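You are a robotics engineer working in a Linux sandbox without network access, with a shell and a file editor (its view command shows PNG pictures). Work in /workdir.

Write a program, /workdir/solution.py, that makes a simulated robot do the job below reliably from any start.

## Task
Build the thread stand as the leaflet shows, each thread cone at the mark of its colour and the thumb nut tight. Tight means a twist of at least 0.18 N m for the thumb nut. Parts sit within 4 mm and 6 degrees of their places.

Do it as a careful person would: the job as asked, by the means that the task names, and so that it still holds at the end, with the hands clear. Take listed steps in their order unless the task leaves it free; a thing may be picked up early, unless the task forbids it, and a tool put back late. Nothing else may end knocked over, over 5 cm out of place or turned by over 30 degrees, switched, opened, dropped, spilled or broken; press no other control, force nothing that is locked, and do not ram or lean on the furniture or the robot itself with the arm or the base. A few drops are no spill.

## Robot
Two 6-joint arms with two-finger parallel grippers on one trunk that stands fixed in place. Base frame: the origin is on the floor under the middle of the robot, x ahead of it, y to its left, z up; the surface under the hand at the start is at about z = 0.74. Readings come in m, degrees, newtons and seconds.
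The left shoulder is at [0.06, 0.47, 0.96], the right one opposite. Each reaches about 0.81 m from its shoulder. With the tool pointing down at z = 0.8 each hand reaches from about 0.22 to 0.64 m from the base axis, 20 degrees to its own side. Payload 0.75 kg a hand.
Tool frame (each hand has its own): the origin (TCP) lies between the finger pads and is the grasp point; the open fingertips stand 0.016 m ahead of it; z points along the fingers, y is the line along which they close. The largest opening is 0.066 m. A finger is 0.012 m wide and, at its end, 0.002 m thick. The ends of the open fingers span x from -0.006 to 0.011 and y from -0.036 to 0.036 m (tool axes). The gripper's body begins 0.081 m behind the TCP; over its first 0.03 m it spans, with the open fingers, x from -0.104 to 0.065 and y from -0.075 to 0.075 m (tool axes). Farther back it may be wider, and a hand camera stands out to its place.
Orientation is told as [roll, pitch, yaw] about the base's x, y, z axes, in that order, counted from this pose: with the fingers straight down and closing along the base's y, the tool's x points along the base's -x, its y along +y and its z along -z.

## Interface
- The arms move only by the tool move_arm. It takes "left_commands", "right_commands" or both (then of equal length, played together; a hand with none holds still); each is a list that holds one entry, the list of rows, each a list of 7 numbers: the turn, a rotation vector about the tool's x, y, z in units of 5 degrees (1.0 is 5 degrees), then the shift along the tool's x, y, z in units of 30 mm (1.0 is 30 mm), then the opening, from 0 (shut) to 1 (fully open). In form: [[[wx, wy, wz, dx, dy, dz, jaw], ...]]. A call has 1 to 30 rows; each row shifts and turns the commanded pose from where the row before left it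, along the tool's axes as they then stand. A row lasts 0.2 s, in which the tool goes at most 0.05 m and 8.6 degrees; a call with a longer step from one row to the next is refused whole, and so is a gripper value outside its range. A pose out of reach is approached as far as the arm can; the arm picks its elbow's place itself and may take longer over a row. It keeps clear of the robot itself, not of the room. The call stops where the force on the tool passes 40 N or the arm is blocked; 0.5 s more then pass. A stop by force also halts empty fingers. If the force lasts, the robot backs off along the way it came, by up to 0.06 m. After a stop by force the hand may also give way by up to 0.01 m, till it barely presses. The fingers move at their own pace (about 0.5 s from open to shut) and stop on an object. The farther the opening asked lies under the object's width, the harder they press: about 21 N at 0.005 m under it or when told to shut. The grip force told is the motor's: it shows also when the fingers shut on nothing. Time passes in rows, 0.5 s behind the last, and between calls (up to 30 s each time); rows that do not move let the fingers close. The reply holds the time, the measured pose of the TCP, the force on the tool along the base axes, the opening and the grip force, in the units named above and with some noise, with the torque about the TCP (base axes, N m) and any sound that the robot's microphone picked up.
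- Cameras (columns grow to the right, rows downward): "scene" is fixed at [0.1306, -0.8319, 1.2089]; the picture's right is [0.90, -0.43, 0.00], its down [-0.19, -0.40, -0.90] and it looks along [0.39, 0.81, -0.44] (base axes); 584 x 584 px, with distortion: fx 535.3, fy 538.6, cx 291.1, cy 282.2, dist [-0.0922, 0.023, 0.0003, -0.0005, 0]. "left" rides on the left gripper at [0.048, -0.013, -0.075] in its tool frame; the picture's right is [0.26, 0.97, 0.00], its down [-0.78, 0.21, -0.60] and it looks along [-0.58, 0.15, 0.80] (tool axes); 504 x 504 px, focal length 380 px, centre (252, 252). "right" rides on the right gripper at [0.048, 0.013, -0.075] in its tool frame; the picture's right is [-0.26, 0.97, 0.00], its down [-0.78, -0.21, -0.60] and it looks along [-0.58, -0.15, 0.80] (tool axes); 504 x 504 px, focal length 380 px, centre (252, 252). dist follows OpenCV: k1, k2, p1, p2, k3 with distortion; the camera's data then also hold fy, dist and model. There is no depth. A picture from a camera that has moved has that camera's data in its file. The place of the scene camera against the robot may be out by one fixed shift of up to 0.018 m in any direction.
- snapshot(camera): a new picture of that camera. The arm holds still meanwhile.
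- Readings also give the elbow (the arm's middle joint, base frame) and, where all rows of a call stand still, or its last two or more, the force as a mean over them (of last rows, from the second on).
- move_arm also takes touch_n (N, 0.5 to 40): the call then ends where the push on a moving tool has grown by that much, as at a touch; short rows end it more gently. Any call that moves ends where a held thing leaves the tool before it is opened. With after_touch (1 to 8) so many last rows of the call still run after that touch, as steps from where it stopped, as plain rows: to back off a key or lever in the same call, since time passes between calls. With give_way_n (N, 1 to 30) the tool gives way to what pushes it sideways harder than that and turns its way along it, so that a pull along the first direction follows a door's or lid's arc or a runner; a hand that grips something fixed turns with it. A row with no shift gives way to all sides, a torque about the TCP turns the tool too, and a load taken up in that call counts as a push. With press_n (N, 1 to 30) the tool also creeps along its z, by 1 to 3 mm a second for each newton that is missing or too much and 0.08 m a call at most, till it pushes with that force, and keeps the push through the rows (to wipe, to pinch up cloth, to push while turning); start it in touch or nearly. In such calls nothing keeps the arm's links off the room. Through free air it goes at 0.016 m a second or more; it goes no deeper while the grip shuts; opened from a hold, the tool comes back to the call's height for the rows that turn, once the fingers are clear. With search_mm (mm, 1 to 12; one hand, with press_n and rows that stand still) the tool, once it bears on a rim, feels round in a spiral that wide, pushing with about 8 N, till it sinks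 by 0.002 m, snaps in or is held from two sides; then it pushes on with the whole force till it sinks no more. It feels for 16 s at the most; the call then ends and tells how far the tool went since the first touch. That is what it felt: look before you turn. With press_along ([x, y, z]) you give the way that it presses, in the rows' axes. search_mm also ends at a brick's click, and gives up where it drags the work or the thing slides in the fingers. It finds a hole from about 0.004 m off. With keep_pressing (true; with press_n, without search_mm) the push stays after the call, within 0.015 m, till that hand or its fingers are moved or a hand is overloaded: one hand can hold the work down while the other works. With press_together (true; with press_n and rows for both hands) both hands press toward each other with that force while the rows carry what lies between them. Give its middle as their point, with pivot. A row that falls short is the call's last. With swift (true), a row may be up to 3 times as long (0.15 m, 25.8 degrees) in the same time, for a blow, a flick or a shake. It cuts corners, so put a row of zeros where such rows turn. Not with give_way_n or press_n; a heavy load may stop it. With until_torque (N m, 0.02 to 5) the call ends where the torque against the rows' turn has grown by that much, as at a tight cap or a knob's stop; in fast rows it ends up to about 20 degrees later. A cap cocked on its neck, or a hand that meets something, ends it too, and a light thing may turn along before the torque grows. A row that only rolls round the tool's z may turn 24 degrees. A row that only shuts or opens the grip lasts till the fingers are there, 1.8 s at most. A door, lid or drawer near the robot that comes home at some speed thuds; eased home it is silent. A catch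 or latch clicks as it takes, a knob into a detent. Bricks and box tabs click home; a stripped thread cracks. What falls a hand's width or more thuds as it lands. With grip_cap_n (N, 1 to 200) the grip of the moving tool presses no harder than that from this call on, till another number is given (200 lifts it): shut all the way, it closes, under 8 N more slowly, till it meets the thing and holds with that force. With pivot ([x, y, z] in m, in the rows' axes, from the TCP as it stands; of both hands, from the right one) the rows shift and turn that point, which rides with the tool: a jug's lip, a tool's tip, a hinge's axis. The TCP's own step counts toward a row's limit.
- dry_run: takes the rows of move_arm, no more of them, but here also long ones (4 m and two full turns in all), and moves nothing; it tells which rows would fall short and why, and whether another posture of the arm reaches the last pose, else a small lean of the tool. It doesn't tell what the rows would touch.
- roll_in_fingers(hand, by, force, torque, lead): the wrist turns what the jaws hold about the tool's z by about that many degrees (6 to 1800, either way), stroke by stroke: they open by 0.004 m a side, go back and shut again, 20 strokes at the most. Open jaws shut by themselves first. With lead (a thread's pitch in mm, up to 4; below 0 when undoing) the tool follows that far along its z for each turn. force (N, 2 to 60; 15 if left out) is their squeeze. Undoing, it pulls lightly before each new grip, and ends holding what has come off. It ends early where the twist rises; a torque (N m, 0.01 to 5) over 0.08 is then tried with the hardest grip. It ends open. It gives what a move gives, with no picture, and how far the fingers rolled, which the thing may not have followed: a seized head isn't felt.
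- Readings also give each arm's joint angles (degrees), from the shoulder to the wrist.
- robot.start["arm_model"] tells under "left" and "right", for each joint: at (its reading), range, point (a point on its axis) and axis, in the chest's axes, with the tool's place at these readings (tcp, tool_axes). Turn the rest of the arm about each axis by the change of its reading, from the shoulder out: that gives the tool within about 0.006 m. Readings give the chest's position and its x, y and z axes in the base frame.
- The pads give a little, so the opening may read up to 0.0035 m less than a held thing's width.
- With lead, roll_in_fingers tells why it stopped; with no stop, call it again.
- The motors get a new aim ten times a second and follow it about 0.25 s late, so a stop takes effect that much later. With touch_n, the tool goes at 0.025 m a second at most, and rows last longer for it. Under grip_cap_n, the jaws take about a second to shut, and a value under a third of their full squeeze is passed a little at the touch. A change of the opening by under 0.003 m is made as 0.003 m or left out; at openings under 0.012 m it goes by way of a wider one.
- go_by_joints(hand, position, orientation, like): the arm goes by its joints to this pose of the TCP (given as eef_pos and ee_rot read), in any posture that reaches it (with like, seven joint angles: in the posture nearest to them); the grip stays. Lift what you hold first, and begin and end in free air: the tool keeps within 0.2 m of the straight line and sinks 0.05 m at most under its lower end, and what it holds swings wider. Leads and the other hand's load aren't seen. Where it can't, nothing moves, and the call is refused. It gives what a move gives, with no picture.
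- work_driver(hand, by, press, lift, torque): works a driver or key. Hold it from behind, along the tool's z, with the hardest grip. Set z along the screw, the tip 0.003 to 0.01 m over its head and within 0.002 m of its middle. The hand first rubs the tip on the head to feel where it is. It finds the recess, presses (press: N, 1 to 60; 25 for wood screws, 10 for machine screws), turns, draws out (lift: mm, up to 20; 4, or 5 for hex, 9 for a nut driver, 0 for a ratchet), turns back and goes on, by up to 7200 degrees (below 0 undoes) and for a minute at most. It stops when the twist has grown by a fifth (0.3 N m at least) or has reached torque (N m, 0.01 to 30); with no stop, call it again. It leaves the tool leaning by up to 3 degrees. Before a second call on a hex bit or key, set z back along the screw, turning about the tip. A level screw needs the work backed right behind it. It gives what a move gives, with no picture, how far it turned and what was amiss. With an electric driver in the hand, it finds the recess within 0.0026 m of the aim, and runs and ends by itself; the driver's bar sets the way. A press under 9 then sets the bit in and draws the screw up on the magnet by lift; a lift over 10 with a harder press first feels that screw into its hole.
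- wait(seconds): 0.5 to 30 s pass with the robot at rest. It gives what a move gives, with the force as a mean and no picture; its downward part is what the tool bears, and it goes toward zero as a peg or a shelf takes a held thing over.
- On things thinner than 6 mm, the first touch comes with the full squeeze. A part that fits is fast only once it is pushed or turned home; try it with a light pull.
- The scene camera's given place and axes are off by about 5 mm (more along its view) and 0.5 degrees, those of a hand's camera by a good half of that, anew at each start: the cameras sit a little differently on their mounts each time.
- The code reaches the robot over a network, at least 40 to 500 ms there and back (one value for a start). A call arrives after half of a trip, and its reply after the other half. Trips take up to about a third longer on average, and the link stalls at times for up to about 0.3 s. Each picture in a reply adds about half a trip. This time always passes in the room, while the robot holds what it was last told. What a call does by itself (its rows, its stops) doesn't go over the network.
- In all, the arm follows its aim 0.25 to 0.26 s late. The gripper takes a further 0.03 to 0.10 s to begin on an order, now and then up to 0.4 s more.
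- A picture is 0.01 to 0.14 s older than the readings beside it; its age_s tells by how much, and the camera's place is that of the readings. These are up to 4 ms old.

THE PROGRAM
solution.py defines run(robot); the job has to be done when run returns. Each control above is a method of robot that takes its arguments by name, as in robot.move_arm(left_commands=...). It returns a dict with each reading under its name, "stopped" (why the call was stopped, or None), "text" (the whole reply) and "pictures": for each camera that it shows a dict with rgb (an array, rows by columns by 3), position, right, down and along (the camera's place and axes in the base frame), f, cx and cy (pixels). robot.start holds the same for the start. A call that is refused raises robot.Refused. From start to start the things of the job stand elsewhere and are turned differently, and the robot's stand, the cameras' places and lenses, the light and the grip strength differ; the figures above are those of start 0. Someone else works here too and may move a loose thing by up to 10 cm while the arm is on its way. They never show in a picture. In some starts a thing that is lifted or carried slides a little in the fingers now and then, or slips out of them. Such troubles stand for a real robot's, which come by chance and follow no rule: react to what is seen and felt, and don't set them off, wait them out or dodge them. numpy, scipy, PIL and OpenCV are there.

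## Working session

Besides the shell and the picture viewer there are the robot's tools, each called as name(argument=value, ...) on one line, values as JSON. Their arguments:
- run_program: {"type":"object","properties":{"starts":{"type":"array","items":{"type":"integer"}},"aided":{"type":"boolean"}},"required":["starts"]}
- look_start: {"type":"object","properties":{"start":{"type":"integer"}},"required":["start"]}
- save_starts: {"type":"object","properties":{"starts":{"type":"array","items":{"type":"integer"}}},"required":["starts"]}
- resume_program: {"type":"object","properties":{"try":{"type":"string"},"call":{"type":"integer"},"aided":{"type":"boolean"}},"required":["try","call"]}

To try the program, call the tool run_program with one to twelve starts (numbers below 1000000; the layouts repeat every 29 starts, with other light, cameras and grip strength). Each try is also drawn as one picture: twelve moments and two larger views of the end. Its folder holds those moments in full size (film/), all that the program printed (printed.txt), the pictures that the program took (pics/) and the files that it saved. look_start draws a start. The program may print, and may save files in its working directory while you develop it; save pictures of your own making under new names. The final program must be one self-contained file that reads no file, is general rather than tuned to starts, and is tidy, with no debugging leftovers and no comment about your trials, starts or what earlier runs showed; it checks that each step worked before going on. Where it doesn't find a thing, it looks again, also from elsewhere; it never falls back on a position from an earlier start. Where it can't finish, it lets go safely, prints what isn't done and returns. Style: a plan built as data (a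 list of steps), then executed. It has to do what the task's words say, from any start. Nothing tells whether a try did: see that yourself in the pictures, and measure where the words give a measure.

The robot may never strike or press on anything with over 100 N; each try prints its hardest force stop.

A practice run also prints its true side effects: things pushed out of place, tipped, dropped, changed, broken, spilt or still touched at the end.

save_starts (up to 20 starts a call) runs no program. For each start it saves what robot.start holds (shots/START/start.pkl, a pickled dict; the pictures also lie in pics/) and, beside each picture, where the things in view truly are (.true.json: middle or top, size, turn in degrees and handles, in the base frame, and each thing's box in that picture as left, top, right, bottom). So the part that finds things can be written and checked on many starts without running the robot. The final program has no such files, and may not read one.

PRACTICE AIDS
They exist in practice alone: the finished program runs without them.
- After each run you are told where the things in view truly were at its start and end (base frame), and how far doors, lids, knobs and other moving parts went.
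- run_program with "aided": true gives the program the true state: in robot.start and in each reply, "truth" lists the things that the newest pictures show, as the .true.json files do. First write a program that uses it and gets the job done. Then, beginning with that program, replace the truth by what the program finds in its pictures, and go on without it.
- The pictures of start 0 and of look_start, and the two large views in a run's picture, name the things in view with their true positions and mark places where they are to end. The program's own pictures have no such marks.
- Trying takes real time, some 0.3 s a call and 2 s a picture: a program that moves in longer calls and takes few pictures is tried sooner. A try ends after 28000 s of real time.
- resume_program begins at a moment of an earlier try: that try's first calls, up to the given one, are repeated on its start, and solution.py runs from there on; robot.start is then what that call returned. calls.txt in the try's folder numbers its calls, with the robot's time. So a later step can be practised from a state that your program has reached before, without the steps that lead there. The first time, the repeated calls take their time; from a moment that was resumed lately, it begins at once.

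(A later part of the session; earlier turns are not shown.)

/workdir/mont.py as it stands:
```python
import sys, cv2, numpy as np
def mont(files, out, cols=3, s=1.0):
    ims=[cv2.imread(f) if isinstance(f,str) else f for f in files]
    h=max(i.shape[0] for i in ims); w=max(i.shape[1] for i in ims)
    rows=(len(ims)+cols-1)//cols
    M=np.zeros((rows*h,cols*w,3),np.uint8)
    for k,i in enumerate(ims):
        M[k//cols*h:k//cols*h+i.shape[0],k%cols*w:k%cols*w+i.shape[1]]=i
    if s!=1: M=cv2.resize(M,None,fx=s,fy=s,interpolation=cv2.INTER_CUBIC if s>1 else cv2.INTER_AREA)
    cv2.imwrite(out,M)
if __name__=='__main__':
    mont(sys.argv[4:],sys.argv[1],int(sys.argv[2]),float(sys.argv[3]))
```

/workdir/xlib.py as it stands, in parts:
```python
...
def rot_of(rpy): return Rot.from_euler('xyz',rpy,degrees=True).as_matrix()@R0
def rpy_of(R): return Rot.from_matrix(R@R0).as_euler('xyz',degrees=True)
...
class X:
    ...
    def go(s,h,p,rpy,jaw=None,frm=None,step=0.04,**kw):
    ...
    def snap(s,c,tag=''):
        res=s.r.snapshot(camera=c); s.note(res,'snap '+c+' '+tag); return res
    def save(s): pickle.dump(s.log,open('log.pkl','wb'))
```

View /workdir/v/a.png

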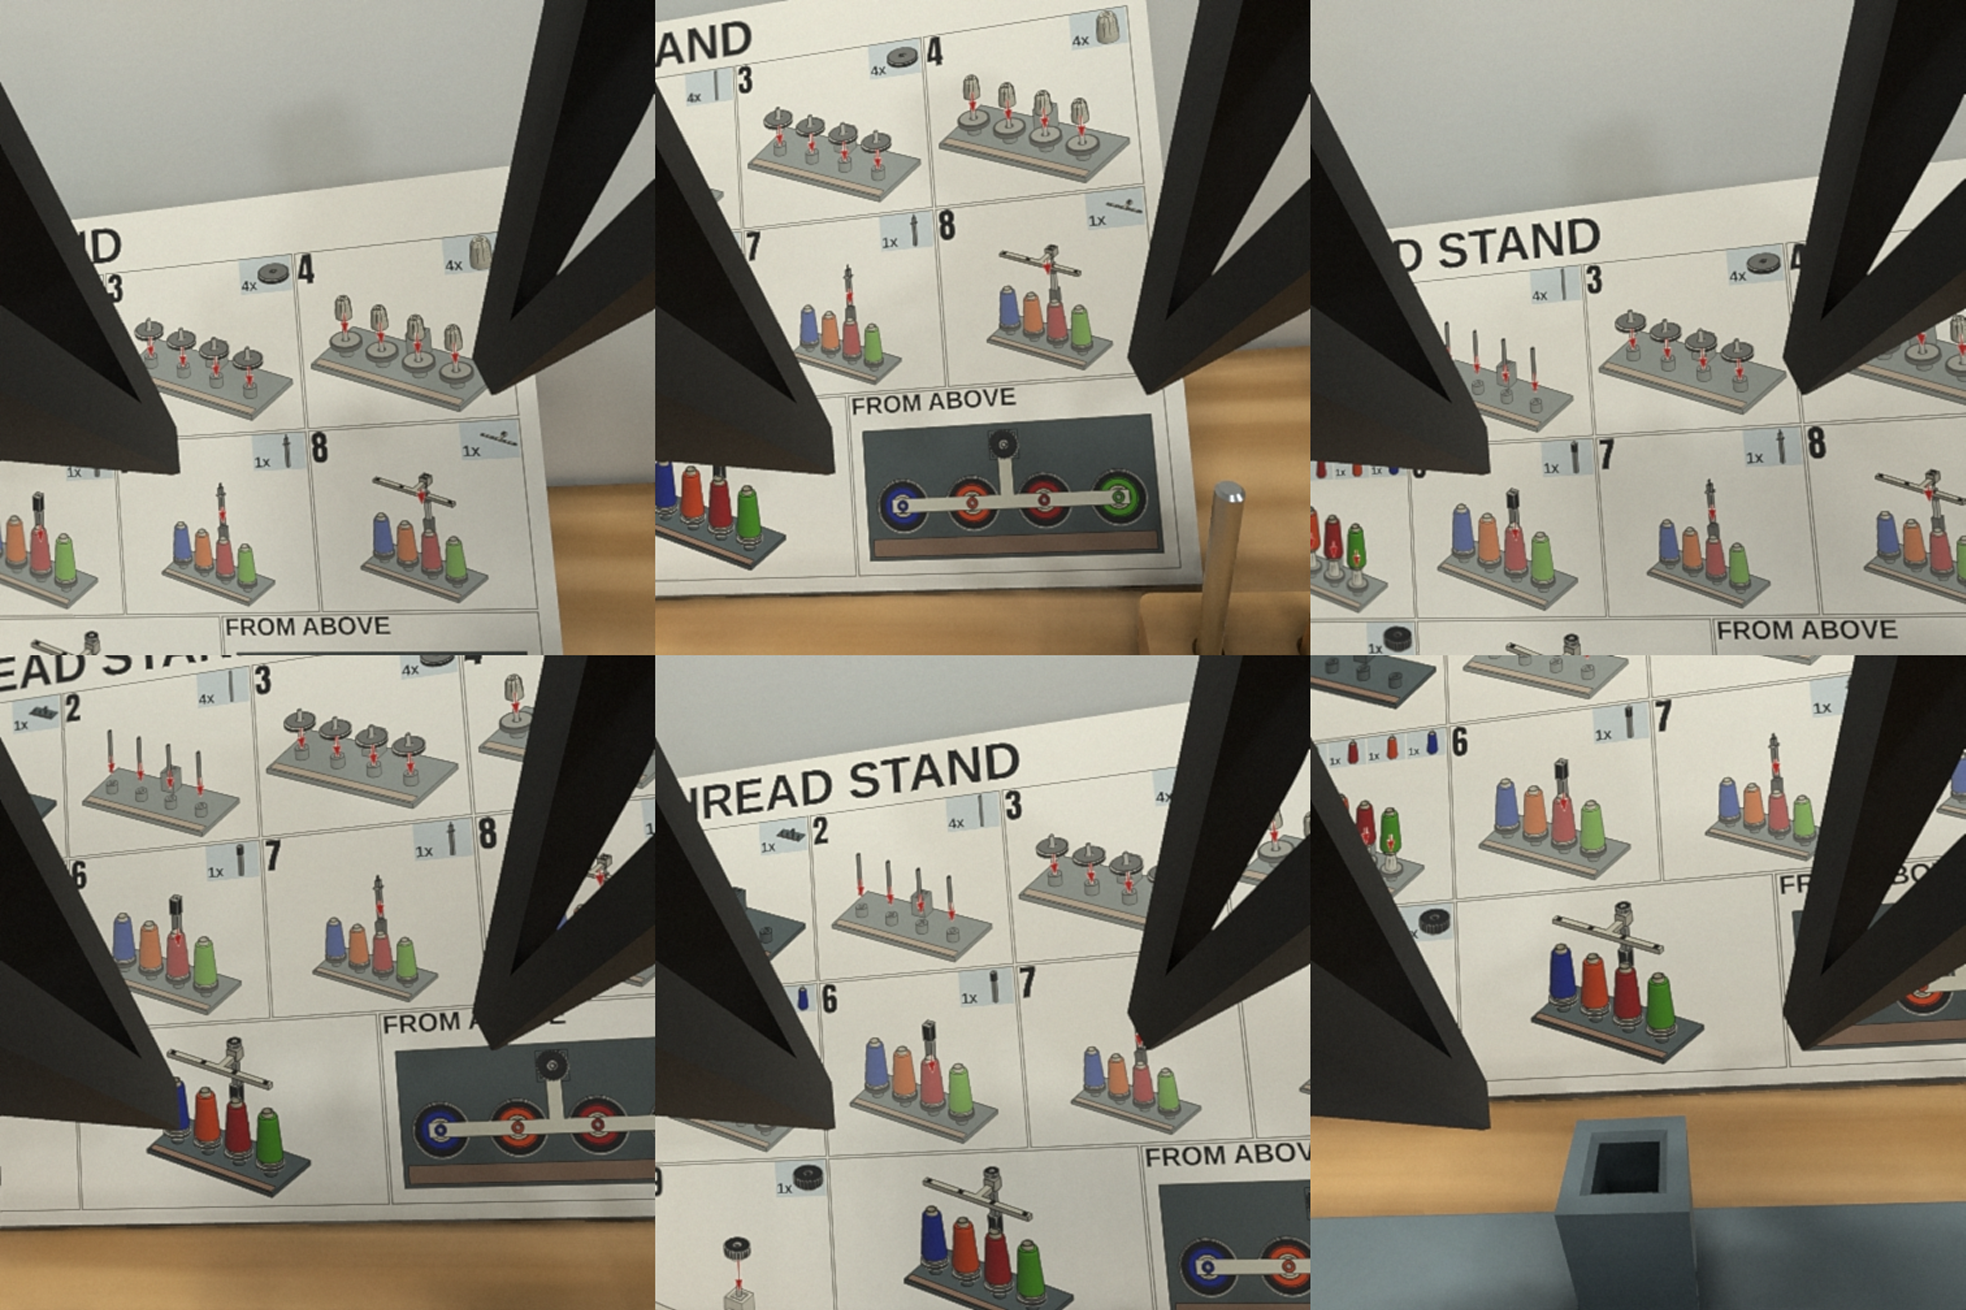

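```bash
cd /workdir; cat > kin.py <<'E'
from xlib import *
def fk(m,q):
    T=np.eye(4)
    for a,p,ax,qq in zip(m['at'],m['point'],m['axis'],q):
        ax=np.array(ax,float)
        if not ax.any(): continue
        R=Rot.from_rotvec(ax/np.linalg.norm(ax)*np.radians(qq-a)).as_matrix()
        A=np.eye(4);A[:3,:3]=R;A[:3,3]=p-R@p
        T=T@A
    E=np.eye(4);E[:3,:3]=np.array(m['tool_axes']).T;E[:3,3]=m['tcp']
    return T@E
if __name__=='__main__':
    d=pickle.load(open('shots/0/start.pkl','rb'))
    for h in ('left','right'):
        m=d['arm_model'][h]
        P=np.array(m['point']); print(np.linalg.norm(np.diff(np.vstack([P,m['tcp']]),axis=0),axis=1))
        print(fk(m,[0]*7))
        for j in range(7):
            mm=dict(m); mm['tcp']=m['point'][j]; q=list(m['at']); 
            mm['tool_axes']=np.eye(3)
            q=[0 if k<j else m['at'][k] for k in range(7)]
            T=fk(mm,q); print(j,T[:3,3],T[:3,:3]@m['axis'][j])
    log=pickle.load(open('runs/004_start0/log.pkl','rb'))
    for tag,r in log:
        if tag=='go':
            T=fk(d['arm_model']['right'],r['right_joint angles'])
            print(r['right_joint angles'],T[:3,3]+r['chest position']-r['right_eef_pos'],rpy_of(T[:3,:3])-r['right_ee_rot'])
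            last=r
        elif 'right' in r['pictures']:
            p=r['pictures']['right']; R=rot_of(last['right_ee_rot'])
            print('   cam',R.T@(p['position']-last['right_eef_pos']),R.T@p['right'],R.T@p['down'],R.T@p['along'])
    print(log[4][1]['truth'][:2] if isinstance(log[4][1]['truth'],list) else log[4][1]['truth'])
    print(log[1][1]['truth'])
    for s in range(6):
      d=pickle.load(open(f'shots/{s}/start.pkl','rb'))
      for h in ('left','right'):
        p=d['pictures'][h]; R=np.array(d['arm_model'][h]['tool_axes']).T
        print(h,R.T@(p['position']-d[h+'_eef_pos']),R.T@p['right'],R.T@p['down'],R.T@p['along'])
E
python3 kin.py
```

```text
[0.048  0.     0.3059 0.1999 0.1    0.1047 0.095 ]
[[ 1.      0.0007 -0.0007  0.1196]
 [-0.0008  1.      0.0001  0.47  ]
 [ 0.0007 -0.0001  1.      0.7997]
 [ 0.      0.      0.      1.    ]]
0 [ 0.06   0.47  -0.048] [ 0.  0. -1.]
1 [0.06 0.47 0.  ] [0. 1. 0.]
2 [ 0.06  0.47 -0.  ] [0. 0. 0.]
3 [0.1196 0.47   0.3   ] [ 0.  1. -0.]
4 [0.1196 0.47   0.4999] [-0.0001 -0.0001 -1.    ]
5 [0.1197 0.47   0.5999] [-0.  1.  0.]
6 [0.1197 0.47   0.7047] [-0.0001 -0.0001 -1.    ]
[0.0481 0.     0.3058 0.2    0.1    0.1047 0.0949]
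[[ 1.     -0.0009 -0.0008  0.1195]
 [ 0.0009  1.      0.0001 -0.4699]
 [ 0.0008 -0.0001  1.      0.7996]
 [ 0.      0.      0.      1.    ]]
0 [ 0.06   -0.47   -0.0481] [0. 0. 1.]
1 [ 0.06 -0.47  0.  ] [-0.  1.  0.]
2 [ 0.06 -0.47 -0.  ] [0. 0. 0.]
3 [ 0.1196 -0.47    0.3   ] [-0.  1.  0.]
4 [ 0.1195 -0.47    0.5   ] [0.     0.     0.9999]
5 [ 0.1196 -0.47    0.6   ] [ 0.0001  1.     -0.0001]
6 [ 0.1196 -0.47    0.7047] [0.     0.0001 1.    ]
[55.9, 35.3, 0.0, 49.8, 0.1, 95.4, 55.8] [ 0.0004 -0.0001  0.0003] [ 0.0387 -0.0841 -0.0415]
[55.9, 35.3, 0.0, 49.8, 0.1, 95.4, 55.9] [ 0.0003 -0.0003  0.0003] [-0.0619  0.0152 -0.0415]
[55.9, 35.3, 0.0, 49.8, 0.1, 95.4, 55.9] [ 0.0003 -0.0003  0.0002] [-0.0619  0.0152 -0.0415]
[55.9, 35.2, 0.0, 49.9, 0.1, 95.4, 55.9] [ 0.0001 -0.0005  0.0006] [-0.0619  0.0152 -0.0415]
   cam [ 0.0477  0.0128 -0.0747] [-0.2555  0.9668  0.0007] [-0.7765 -0.2048 -0.5959] [-0.576  -0.1527  0.8031]
[55.9, 35.2, 0.0, 49.9, 0.1, 95.4, 55.9] [ 0.0002 -0.0005  0.0005] [-0.0619  0.0152 -0.0415]
[42.4, 30.1, 0.0, 60.2, -11.7, 63.3, 25.3] [-0.0004  0.0004  0.0008] [ 0.0014 -0.0433  0.0153]
   cam [ 0.0473  0.0126 -0.0741] [-0.2552  0.967   0.0001] [-0.7753 -0.2045 -0.5975] [-0.5777 -0.1526  0.802 ]
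[46.6, 26.3, 0.0, 85.9, -18.6, 43.1, 37.4] [-0.0001 -0.0003  0.0003] [ 0.0792 -0.0434 -0.0537]
   cam [ 0.0481  0.0126 -0.074 ] [-0.2556  0.9668 -0.0009] [-0.7753 -0.2054 -0.5973] [-0.5775 -0.152   0.8021]
[49.5, 54.7, 0.0, 14.9, -14.2, 84.1, 27.8] [-0.0002  0.0001  0.0003] [ 0.0503 -0.0179  0.061 ]
   cam [ 0.0473  0.0124 -0.0748] [-0.2564  0.9665 -0.0015] [-0.7753 -0.2067 -0.5969] [-0.5772 -0.1518  0.8023]
[53.9, 41.2, 0.0, 62.1, -19.7, 54.2, 41.9] [-0.0004  0.0002 -0.0002] [0.0162 0.1269 0.0414]
   cam [ 0.0475  0.0125 -0.0743] [-0.2563  0.9666 -0.0009] [-0.7758 -0.2063 -0.5962] [-0.5766 -0.1521  0.8028]
[54.3, 60.3, 0.0, 14.8, -16.6, 80.2, 33.8] [ 0.0001 -0.0003 -0.0004] [-0.0255  0.0763 -0.0036]
   cam [ 0.0473  0.0127 -0.0748] [-0.2563  0.9666 -0.0004] [-0.7758 -0.2059 -0.5964] [-0.5766 -0.1526  0.8027]
[58.9, 50.1, 0.0, 56.3, -22.9, 53.1, 49.1] [-0.0004  0.0001  0.0001] [ 0.0083  0.0565 -0.068 ]
   cam [ 0.0481  0.0126 -0.0738] [-0.2562  0.9666  0.0014] [-0.7764 -0.205  -0.5961] [-0.5758 -0.1538  0.803 ]
[61.1, 23.5, 0.0, 79.9, -18.9, 68.0, 66.7] [ 0.0004 -0.0003  0.0001] [-0.0101 -0.0709 -0.0828]
   cam [ 0.0481  0.0122 -0.0742] [-0.2561  0.9667  0.0019] [-0.7765 -0.2046 -0.596 ] [-0.5756 -0.1543  0.8029]
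[{'name': 'thread stand base', 'centre': [0.404, 0.038, 0.768], 'size': [0.3, 0.136, 0.056], 'yaw': -89.0, 'tilt': 0, 'foot_top_z': [0.74, 0.796]}, {'name': 'spool pin', 'centre': [0.5, -0.165, 0.796], 'size': [0.008, 0.008, 0.1], 'yaw': -90.0, 'tilt': 0, 'foot_top_z': [0.746, 0.846]}]
[{'name': 'thread stand base', 'centre': [0.404, 0.038, 0.768], 'size': [0.3, 0.136, 0.056], 'yaw': -89.0, 'tilt': 0, 'foot_top_z': [0.74, 0.796]}, {'name': 'spool pin', 'centre': [0.5, -0.165, 0.796], 'size': [0.008, 0.008, 0.1], 'yaw': -90.0, 'tilt': 0, 'foot_top_z': [0.746, 0.846]}, {'name': 'spool plate', 'centre': [0.313, -0.411, 0.744], 'size': [0.056, 0.056, 0.009], 'yaw': 128.0, 'tilt': 0, 'foot_top_z': [0.74, 0.749]}, {'name': 'cone holder', 'centre': [0.342, 0.342, 0.759], 'size': [0.029, 0.027, 0.038], 'yaw': -32.0, 'tilt': 0, 'foot_top_z': [0.74, 0.778]}, {'name': 'blue thread cone', 'centre': [0.432, 0.348, 0.795], 'size': [0.052, 0.049, 0.11], 'yaw': -121.0, 'tilt': 0, 'foot_top_z': [0.74, 0.85]}, {'name': 'spool pin', 'centre': [0.5, -0.2, 0.796], 'size': [0.008, 0.008, 0.1], 'yaw': -90.0, 'tilt': 0, 'foot_top_z': [0.746, 0.846]}, {'name': 'spool plate', 'centre': [0.336, -0.177, 0.744], 'size': [0.056, 0.056, 0.009], 'yaw': -97.0, 'tilt': 0, 'foot_top_z': [0.74, 0.749]}, {'name': 'cone holder', 'centre': [0.276, 0.436, 0.759], 'size': [0.029, 0.027, 0.038], 'yaw': -101.0, 'tilt': 0, 'foot_top_z': [0.74, 0.778]}, {'name': 'orange thread cone', 'centre': [0.668, 0.305, 0.795], 'size': [0.052, 0.049, 0.11], 'yaw': 2.0, 'tilt': 0, 'foot_top_z': [0.74, 0.85]}, {'name': 'spool pin', 'centre': [0.5, -0.235, 0.796], 'size': [0.008, 0.008, 0.1], 'yaw': -90.0, 'tilt': 0, 'foot_top_z': [0.746, 0.846]}, {'name': 'spool plate', 'centre': [0.328, -0.287, 0.744], 'size': [0.056, 0.056, 0.009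], 'yaw': 110.0, 'tilt': 0, 'foot_top_z': [0.74, 0.749]}, {'name': 'cone holder', 'centre': [0.501, 0.436, 0.759], 'size': [0.029, 0.027, 0.038], 'yaw': 113.0, 'tilt': 0, 'foot_top_z': [0.74, 0.778]}, {'name': 'red thread cone', 'centre': [0.452, 0.25, 0.795], 'size': [0.052, 0.049, 0.11], 'yaw': -112.0, 'tilt': 0, 'foot_top_z': [0.74, 0.85]}, {'name': 'spool pin', 'centre': [0.5, -0.27, 0.796], 'size': [0.008, 0.008, 0.1], 'yaw': -90.0, 'tilt': 0, 'foot_top_z': [0.746, 0.846]}, {'name': 'spool plate', 'centre': [0.687, -0.333, 0.744], 'size': [0.056, 0.056, 0.009], 'yaw': -16.0, 'tilt': 0, 'foot_top_z': [0.74, 0.749]}, {'name': 'cone holder', 'centre': [0.252, 0.374, 0.759], 'size': [0.029, 0.027, 0.038], 'yaw': 54.0, 'tilt': 0, 'foot_top_z': [0.74, 0.778]}]
left [ 0.0482 -0.0125 -0.0749] [ 0.2556  0.9669 -0.    ] [-0.7765  0.2052 -0.5959] [-0.5761  0.1522  0.8031]
right [ 0.0476  0.0128 -0.0746] [-0.2561  0.9666  0.0004] [-0.7761 -0.2054 -0.5962] [-0.5763 -0.153   0.8027]
left [ 0.048  -0.0132 -0.0753] [ 0.2555  0.9669 -0.0018] [-0.7756  0.2038 -0.5972] [-0.5771  0.1539  0.8021]
right [ 0.0474  0.0121 -0.0747] [-0.2565  0.9666 -0.0019] [-0.7755 -0.2069 -0.5965] [-0.5769 -0.1515  0.8026]
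left [ 0.0476 -0.0128 -0.0752] [ 0.2554  0.9668 -0.0013] [-0.7764  0.2044 -0.5962] [-0.5762  0.1532  0.8028]
right [ 0.0476  0.0124 -0.0749] [-0.2564  0.9665 -0.0008] [-0.7763 -0.2065 -0.5956] [-0.576  -0.1521  0.8032]
left [ 0.048  -0.0131 -0.0752] [0.2565 0.9665 0.001 ] [-0.7756  0.2066 -0.5965] [-0.5767  0.1522  0.8027]
right [ 0.048   0.012  -0.0748] [-0.2555  0.9669  0.001 ] [-0.7759 -0.2043 -0.5968] [-0.5768 -0.1532  0.8023]
left [ 0.0478 -0.0132 -0.0751] [0.2548 0.9669 0.0016] [-0.7754  0.2053 -0.5972] [-0.5778  0.1511  0.802 ]
right [ 0.0473  0.0122 -0.0745] [-0.2569  0.9665  0.0009] [-0.7749 -0.2055 -0.5978] [-0.5776 -0.1542  0.8016]
left [ 0.0482 -0.0133 -0.0751] [0.2556 0.9668 0.0012] [-0.775   0.2056 -0.5975] [-0.5779  0.152   0.8018]
right [ 0.0482  0.0118 -0.0748] [-0.2564  0.9666  0.0001] [-0.7749 -0.2054 -0.5977] [-0.5777 -0.1534  0.8017]
```

```bash
cd /workdir; cat >> xlib.py <<'E'
SH={'left':np.array([0.06,0.47,0.96]),'right':np.array([0.06,-0.47,0.96])}
CAM={'left':np.array([0.048,-0.0128,-0.075]),'right':np.array([0.048,0.0128,-0.075])}
CR={'left':np.array([[0.2556,0.9668,0],[-0.776,0.2052,-0.5965],[-0.5767,0.1525,0.8026]]).T,
    'right':np.array([[-0.2556,0.9668,0],[-0.776,-0.2052,-0.5965],[-0.5767,-0.1525,0.8026]]).T}
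def wr(h,p,R): return np.linalg.norm(np.array(p)-0.1997*R[:,2]-SH[h])
def lookpose(h,t,az,tilt,dist,px=(252,150)):
    R=rot_of([0,-tilt,az]); d=np.array([(px[0]-252)/379.6,(px[1]-252)/379.6,1]); d/=np.linalg.norm(d)
    return np.array(t)-R@CR[h]@d*dist-R@CAM[h],R
def look(x,h,t,az,tilt,dist,px=(252,150),tag=''):
    p,R=lookpose(h,t,az,tilt,dist,px)
    if wr(h,p,R)>0.595: print('SKIP',tag,p,wr(h,p,R)); return
    x.go(h,p,R); return x.snap(h,tag)
E
cat > e2.py <<'E'
def run(robot):
    x=X(robot)
    for h in ('left','right'): x.go(h,x.cmd[h][0]+[0,0,0.0],[0,0,0])
    x.go('left',[0.3,0.5,1.0],[0,0,0])
    b=[0.404,0.038,0.76]
    look(x,'right',b,30,0,0.30,tag='base')
    look(x,'right',b,0,0,0.25,tag='base')
    look(x,'right',[0.39,-0.03,0.76],0,0,0.17,tag='base')
    look(x,'right',[0.44,0.038,0.79],10,10,0.15,tag='socket')
    look(x,'right',[0.44,0.038,0.79],10,30,0.15,tag='socket')
    look(x,'right',[0.26,0.02,0.76],0,-10,0.28,tag='guide')
    look(x,'right',[0.26,0.02,0.76],60,0,0.2,tag='guide')
    look(x,'right',[0.235,0.03,0.76],60,0,0.15,tag='guide')
    look(x,'right',[0.235,0.03,0.76],60,30,0.15,tag='guide')
    x.go('right',[0.3,-0.1,0.95],[0,0,0])
    look(x,'right',[0.336,-0.177,0.749],0,0,0.15,tag='plate')
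    look(x,'right',[0.336,-0.177,0.749],0,35,0.15,tag='plate')
    x.go('right',[0.3,-0.25,0.95],[0,0,0])
    look(x,'right',[0.5,-0.255,0.8],0,0,0.32,tag='rack')
    look(x,'right',[0.5,-0.255,0.8],0,45,0.25,tag='rack',px=(252,190))
    look(x,'right',[0.5,-0.335,0.82],0,45,0.18,tag='masts',px=(252,200))
    look(x,'right',[0.5,-0.335,0.88],0,0,0.17,tag='masts',px=(252,170))
    look(x,'right',[0.5,-0.335,0.88],0,-15,0.15,tag='masts',px=(252,100))
    x.go('right',[0.35,-0.35,0.97],[0,0,0])
    look(x,'right',[0.44,-0.385,0.75],0,0,0.15,tag='nut')
    look(x,'right',[0.44,-0.385,0.75],0,30,0.15,tag='nut')
    x.go('right',[0.3,-0.35,0.97],[0,0,0])
    look(x,'left',[0.276,0.436,0.76],0,0,0.15,tag='holder')
    look(x,'left',[0.276,0.436,0.76],0,35,0.14,tag='holder')
    x.go('left',[0.27,0.45,0.95],[0,0,0])
    look(x,'left',[0.432,0.348,0.85],-20,0,0.15,tag='cone',px=(252,220))
    look(x,'left',[0.432,0.348,0.85],-20,-20,0.16,tag='cone',px=(252,150))
    look(x,'left',[0.432,0.348,0.80],-20,35,0.2,tag='cone',px=(252,190))
    x.go('left',[0.3,0.35,0.97],[0,0,0])
    look(x,'left',b,-30,0,0.33,tag='base')
    look(x,'left',b,0,0,0.25,tag='base')
    x.go('left',[0.3,0.2,0.97],[0,0,0],jaw=0); x.go('left',[0.3,0.2,0.97],[0,0,0],jaw=0); x.snap('left')
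    x.go('left',[0.3,0.2,0.97],[0,0,0],jaw=0.4); x.snap('left')
    x.snap('scene')
    x.save()
E
cat xlib.py e2.py > solution.py
```

```text
(no output)
```

run_program(starts=[0])

```text
start 0: the program ran to its end; ended at 56 s after 59 calls; force stops 0; side effects: none; picture: runs/005_start0/film.png
truly, at the start (base frame, m): thread stand base middle [0.404, 0.038, 0.768], turned -89.0 degrees; spool pin middle [0.5, -0.165, 0.796], turned -90.0 degrees; spool plate middle [0.313, -0.411, 0.744], turned 128.0 degrees; cone holder middle [0.342, 0.342, 0.759], turned -32.0 degrees; blue thread cone middle [0.432, 0.348, 0.795], turned -121.0 degrees; spool pin middle [0.5, -0.2, 0.796], turned -90.0 degrees; spool plate middle [0.336, -0.177, 0.744], turned -97.0 degrees; cone holder middle [0.276, 0.436, 0.759], turned -101.0 degrees; orange thread cone middle [0.668, 0.305, 0.795], turned 2.0 degrees; spool pin middle [0.5, -0.235, 0.796], turned -90.0 degrees; spool plate middle [0.328, -0.287, 0.744], turned 110.0 degrees; cone holder middle [0.501, 0.436, 0.759], turned 113.0 degrees; red thread cone middle [0.452, 0.25, 0.795], turned -112.0 degrees; spool pin middle [0.5, -0.27, 0.796], turned -90.0 degrees; spool plate middle [0.687, -0.333, 0.744], turned -16.0 degrees; cone holder middle [0.252, 0.374, 0.759], turned 54.0 degrees
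truly, at the end (base frame, m): thread stand base middle [0.404, 0.038, 0.768], turned -89.0 degrees; spool pin middle [0.5, -0.165, 0.796], turned -90.0 degrees; spool plate middle [0.313, -0.411, 0.744], turned 128.0 degrees; cone holder middle [0.342, 0.342, 0.759], turned -32.0 degrees; blue thread cone middle [0.432, 0.348, 0.795], turned -121.0 degrees; spool pin middle [0.5, -0.2, 0.796], turned -90.0 degrees; spool plate middle [0.336, -0.177, 0.744], turned -97.0 degrees; cone holder middle [0.276, 0.436, 0.759], turned -101.0 degrees; orange thread cone middle [0.668, 0.305, 0.795], turned 2.0 degrees; spool pin middle [0.5, -0.235, 0.796], turned -90.0 degrees; spool plate middle [0.328, -0.287, 0.744], turned 110.0 degrees; red thread cone middle [0.452, 0.25, 0.795], turned -112.0 degrees; spool pin middle [0.5, -0.27, 0.796], turned -90.0 degrees; spool plate middle [0.687, -0.333, 0.744], turned -16.0 degrees; cone holder middle [0.252, 0.374, 0.759], turned 54.0 degrees; green thread cone middle [0.6, 0.385, 0.795], turned -67.0 degrees
 0.9862] [-10.3, 13.3, -2.1] F [-14.9, -6.1, -6.7] w 0.066 stop None pics [] t 28.7 real 0.5
go right [ 0.35 -0.35  0.97] [0. 0. 0.] -> [0.3537, -0.2991, 1.0101] [-10.5, 0.6, 0.7] F [6.8, 3.6, 1.6] w 0.066 stop None pics [] t 30.5 real 0.7
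go right [ 0.4347 -0.3837  0.8145] [0. 0. 0.] -> [0.4338, -0.3599, 0.8694] [-10.1, 0.2, 0.5] F [-3.4, -1.1, 1.8] w 0.066 stop None pics [] t 32.1 real 0.6
go right [ 0.4031 -0.3837  0.8032] [  0. -30.   0.] -> [0.4063, -0.3644, 0.8535] [-11.9, -28.6, 6.0] F [6.6, 2.4, -3.3] w 0.066 stop None pics [] t 33.8 real 0.8
go right [ 0.3  -0.35  0.97] [0. 0. 0.] -> [0.2991, -0.3025, 1.008] [-11.1, 0.2, 0.6] F [-0.2, 0.2, -3.1] w 0.066 stop None pics [] t 35.4 real 0.9
go left [0.2707 0.4347 0.8245] [0. 0. 0.] -> [0.2723, 0.4328, 0.8276] [-0.1, -0.7, 0.1] F [0.9, 1.1, 3.5] w 0.066 stop None pics [] t 37.1 real 0.9
go left [0.2429 0.4356 0.8042] [  0. -35.   0.] -> [0.256, 0.4351, 0.8129] [-0.1, -21.9, 0.4] F [5.4, -0.4, -0.6] w 0.066 stop None pics [] t 38.7 real 0.6
go left [0.27 0.45 0.95] [0. 0. 0.] -> [0.3099, 0.4484, 0.945] [-0.3, 13.1, -0.3] F [-5.4, 0.0, -0.7] w 0.066 stop None pics [] t 40.7 real 1.0
go left [0.4028 0.3508 0.9025] [  0.   0. -20.] -> [0.4285, 0.3544, 0.8702] [-4.4, 12.7, -19.9] F [-6.5, 3.1, 1.6] w 0.066 stop None pics [] t 42.2 real 1.1
go left [0.4471 0.3401 0.9224] [  0.  20. -20.] -> [0.4787, 0.3432, 0.8786] [-5.6, 32.2, -22.3] F [-11.2, 4.5, 0.4] w 0.066 stop None pics [] t 43.5 real 0.6
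go left [0.3416 0.3695 0.8607] [ -0. -35. -20.] -> [0.3636, 0.3659, 0.8419] [-5.1, -21.7, -18.3] F [6.1, -3.4, -3.1] w 0.066 stop None pics [] t 45.8 real 1.0
go left [0.3  0.35 0.97] [0. 0. 0.] -> [0.3469, 0.3528, 0.9592] [0.0, 13.3, -0.1] F [-6.0, 2.8, -1.5] w 0.066 stop None pics [] t 47.6 real 0.9
go left [0.3348 0.0569 0.9919] [  0.   0. -30.] -> [0.3869, 0.0578, 0.971] [-5.7, 11.8, -30.2] F [-10.0, 11.6, -4.1] w 0.066 stop None pics [] t 49.8 real 0.9
go left [0.3631 0.0273 0.9175] [0. 0. 0.] -> [0.401, 0.0302, 0.8915] [0.8, 13.3, 0.1] F [-10.5, 13.4, 0.2] w 0.066 stop None pics [] t 51.5 real 0.6
go left [0.3  0.2  0.97] [0. 0. 0.] -> [0.3511, 0.1972, 0.952] [0.9, 13.8, 0.5] F [7.2, -7.0, 0.0] w 0.0 stop None pics [] t 53.2 real 0.9
go left [0.3  0.2  0.97] [0. 0. 0.] -> [0.3503, 0.198, 0.9516] [1.0, 13.9, 0.5] F [8.7, -6.5, -0.5] w 0.0 stop None pics [] t 53.9 real 0.3
go left [0.3  0.2  0.97] [0. 0. 0.] -> [0.3505, 0.1975, 0.9515] [0.8, 13.8, 0.5] F [3.8, -2.5, 0.9] w 0.026 stop None pics [] t 55.4 real 0.6
```

```bash
cd /workdir; cut -c1-200 runs/005_start0/printed.txt | head -24; python3 -c "
import pickle
for t,r in pickle.load(open('runs/005_start0/log.pkl','rb')):
    if t=='go':
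        l=[x for x in r['text'].split('\n') if not x.startswith(('left_','right_','chest','t:','left joints allow','right joints allow'))]
        if l: print(r['t'],l,r['right_joint angles'],r['left_joint angles'])
"
```

```text
go left [0.4115 0.4021 1.028 ] [0. 0. 0.] -> [0.4129, 0.4023, 1.0265] [0.2, 0.5, 0.0] F [7.8, -1.3, 2.0] w 0.066 stop None pics [] t 0.8 real 0.4
go right [ 0.3488 -0.0423  0.9964] [0. 0. 0.] -> [0.349, -0.0414, 0.9889] [-0.8, 0.8, 0.2] F [9.5, 14.3, 2.7] w 0.066 stop None pics [] t 1.7 real 0.6
go left [0.3 0.5 1. ] [0. 0. 0.] -> [0.3016, 0.4989, 1.0002] [0.0, 0.1, 0.1] F [5.1, 0.2, 1.5] w 0.066 stop None pics [] t 3.0 real 0.7
SKIP base [0.3455 0.022  0.964 ] 0.6041971635268699
SKIP base [0.3631 0.0487 0.9175] 0.6209943968264551
go right [ 0.3776 -0.0268  0.8431] [0. 0. 0.] -> [0.3746, -0.0221, 0.8487] [0.4, -0.1, 0.2] F [-0.6, 0.8, 2.6] w 0.066 stop None pics [] t 4.4 real 0.8
SKIP socket [0.4236 0.0364 0.8526] 0.6057128123543187
go right [0.4035 0.0329 0.8432] [  0. -30.  10.] -> [0.4042, 0.0328, 0.8503] [0.7, -30.1, 9.5] F [1.5, 1.2, 3.3] w 0.066 stop None pics [] t 6.2 real 1.1
go right [0.2414 0.0335 0.9515] [ 0. 10.  0.] -> [0.2453, 0.0325, 0.9428] [-1.2, 9.6, 0.1] F [6.0, 13.3, -0.5] w 0.066 stop None pics [] t 8.1 real 0.9
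go right [0.2432 0.003  0.871 ] [ 0.  0. 60.] -> [0.2463, 0.0015, 0.8637] [-0.5, 0.9, 59.3] F [5.1, 11.5, -2.6] w 0.066 stop None pics [] t 10.6 real 1.2
go right [0.2312 0.026  0.8245] [ 0.  0. 60.] -> [0.2343, 0.023, 0.8274] [-0.5, 0.2, 60.1] F [-2.9, -10.3, 2.1] w 0.066 stop None pics [] t 11.6 real 0.6
go right [ 0.2154 -0.0013  0.8132] [  0. -30.  60.] -> [0.2275, 0.0102, 0.8138] [-0.3, -16.6, 59.7] F [4.7, 10.1, -1.7] w 0.066 stop None pics [] t 13.1 real 0.7
go right [ 0.3  -0.1   0.95] [0. 0. 0.] -> [0.321, -0.0601, 0.9644] [-11.3, 6.2, 0.1] F [-7.5, -12.3, -2.9] w 0.066 stop None pics [] t 15.8 real 1.3
go right [ 0.3307 -0.1757  0.8135] [0. 0. 0.] -> [0.338, -0.1573, 0.8372] [-11.6, 7.0, -0.7] F [6.5, 8.3, -3.3] w 0.066 stop None pics [] t 17.1 real 0.8
go right [ 0.2946 -0.1757  0.7988] [  0. -35.   0.] -> [0.3031, -0.1626, 0.828] [-12.9, -27.3, 6.3] F [3.5, 7.4, -3.5] w 0.066 stop None pics [] t 18.8 real 0.8
go right [ 0.3  -0.25  0.95] [0. 0. 0.] -> [0.3237, -0.2066, 0.9923] [-11.1, 6.3, -0.4] F [-5.8, -6.4, -1.7] w 0.066 stop None pics [] t 20.4 real 0.6
go right [ 0.4342 -0.2377  1.0226] [0. 0. 0.] -> [0.4675, -0.1796, 1.044] [-9.8, 5.4, -0.2] F [-12.8, -9.3, -8.9] w 0.066 stop None pics [] t 22.1 real 0.7
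go right [ 0.3514 -0.2384  0.8594] [  0. -45.   0.] -> [0.3651, -0.2114, 0.8954] [-14.0, -36.7, 9.0] F [4.8, 6.5, -3.5] w 0.066 stop None pics [] t 24.3 real 1.0
go right [ 0.4161 -0.3256  0.8531] [  0. -45.   0.] -> [0.4288, -0.2981, 0.8959] [-13.5, -37.2, 8.7] F [5.5, 5.6, -2.3] w 0.066 stop None pics [] t 25.6 real 0.5
go right [ 0.48   -0.3298  0.9598] [0. 0. 0.] -> [0.5034, -0.2842, 0.9955] [-10.9, 6.8, -0.6] F [-11.5, -4.7, -3.0] w 0.066 stop None pics [] t 27.7 real 0.8
go right [ 0.5287 -0.338   0.9448] [ 0. 15.  0.] -> [0.5346, -0.2894, 0.9862] [-10.3, 13.3, -2.1] F [-14.9, -6.1, -6.7] w 0.066 stop None pics [] t 28.7 real 0.5
go right [ 0.35 -0.35  0.97] [0. 0. 0.] -> [0.3537, -0.2991, 1.0101] [-10.5, 0.6, 0.7] F [6.8, 3.6, 1.6] w 0.066 stop None pics [] t 30.5 real 0.7
go right [ 0.4347 -0.3837  0.8145] [0. 0. 0.] -> [0.4338, -0.3599, 0.8694] [-10.1, 0.2, 0.5] F [-3.4, -1.1, 1.8] w 0.066 stop None pics [] t 32.1 real 0.6
go right [ 0.4031 -0.3837  0.8032] [  0. -30.   0.] -> [0.4063, -0.3644, 0.8535] [-11.9, -28.6, 6.0] F [6.6, 2.4, -3.3] w 0.066 stop None pics [] t 33.8 real 0.8
13.1 ["right hand out of reach, approached as far as the arm can: row 4 (row 4: the arm would meet the robot's body; short by 0.007 m and 6.0 degrees)"] [72.3, 32.3, 0.0, 93.8, -6.2, 37.9, 16.9] [-7.0, -20.9, 0.0, 122.9, 0.1, 78.1, -7.1]
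28.7 ['right hand out of reach, approached as far as the arm can: row 2 (row 2: joint 5 at its end (1 is at the shoulder); short by 0.006 m and 2.0 degrees)'] [22.4, 53.4, 0.0, 19.9, -4.6, 123.0, 21.3] [-7.1, -20.9, 0.0, 123.0, 0.1, 78.0, -7.1]
38.7 ["left hand out of reach, approached as far as the arm can: row 4 (row 4: the arm can't take that pose from this posture; short by 0.006 m and 7.0 degrees)"] [40.7, -7.1, 0.0, 108.4, -8.0, 86.2, 41.2] [16.1, -13.0, 0.0, 166.0, -45.3, 8.4, 60.2]
```

```bash
cd /workdir; python3 -c "
import cv2,glob
from mont import mont
fs=sorted(glob.glob('runs/005_start0/pics/*.png'))[3:]
print(fs)
ims=[cv2.imread(f)[::-1,::-1] for f in fs]
mont(ims[:9],'v/a.png',3,1.2);mont(ims[9:18],'v/b.png',3,1.2);mont(ims[18:-1],'v/c.png',3,1.2)"
```

```text
['runs/005_start0/pics/005_right.png', 'runs/005_start0/pics/008_right.png', 'runs/005_start0/pics/010_right.png', 'runs/005_start0/pics/012_right.png', 'runs/005_start0/pics/015_right.png', 'runs/005_start0/pics/017_right.png', 'runs/005_start0/pics/021_right.png', 'runs/005_start0/pics/023_right.png', 'runs/005_start0/pics/027_right.png', 'runs/005_start0/pics/029_right.png', 'runs/005_start0/pics/031_right.png', 'runs/005_start0/pics/034_right.png', 'runs/005_start0/pics/036_right.png', 'runs/005_start0/pics/039_right.png', 'runs/005_start0/pics/042_right.png', 'runs/005_start0/pics/045_left.png', 'runs/005_start0/pics/047_left.png', 'runs/005_start0/pics/051_left.png', 'runs/005_start0/pics/053_left.png', 'runs/005_start0/pics/056_left.png', 'runs/005_start0/pics/059_left.png', 'runs/005_start0/pics/062_left.png', 'runs/005_start0/pics/065_left.png', 'runs/005_start0/pics/067_left.png', 'runs/005_start0/pics/068_scene.png']
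```

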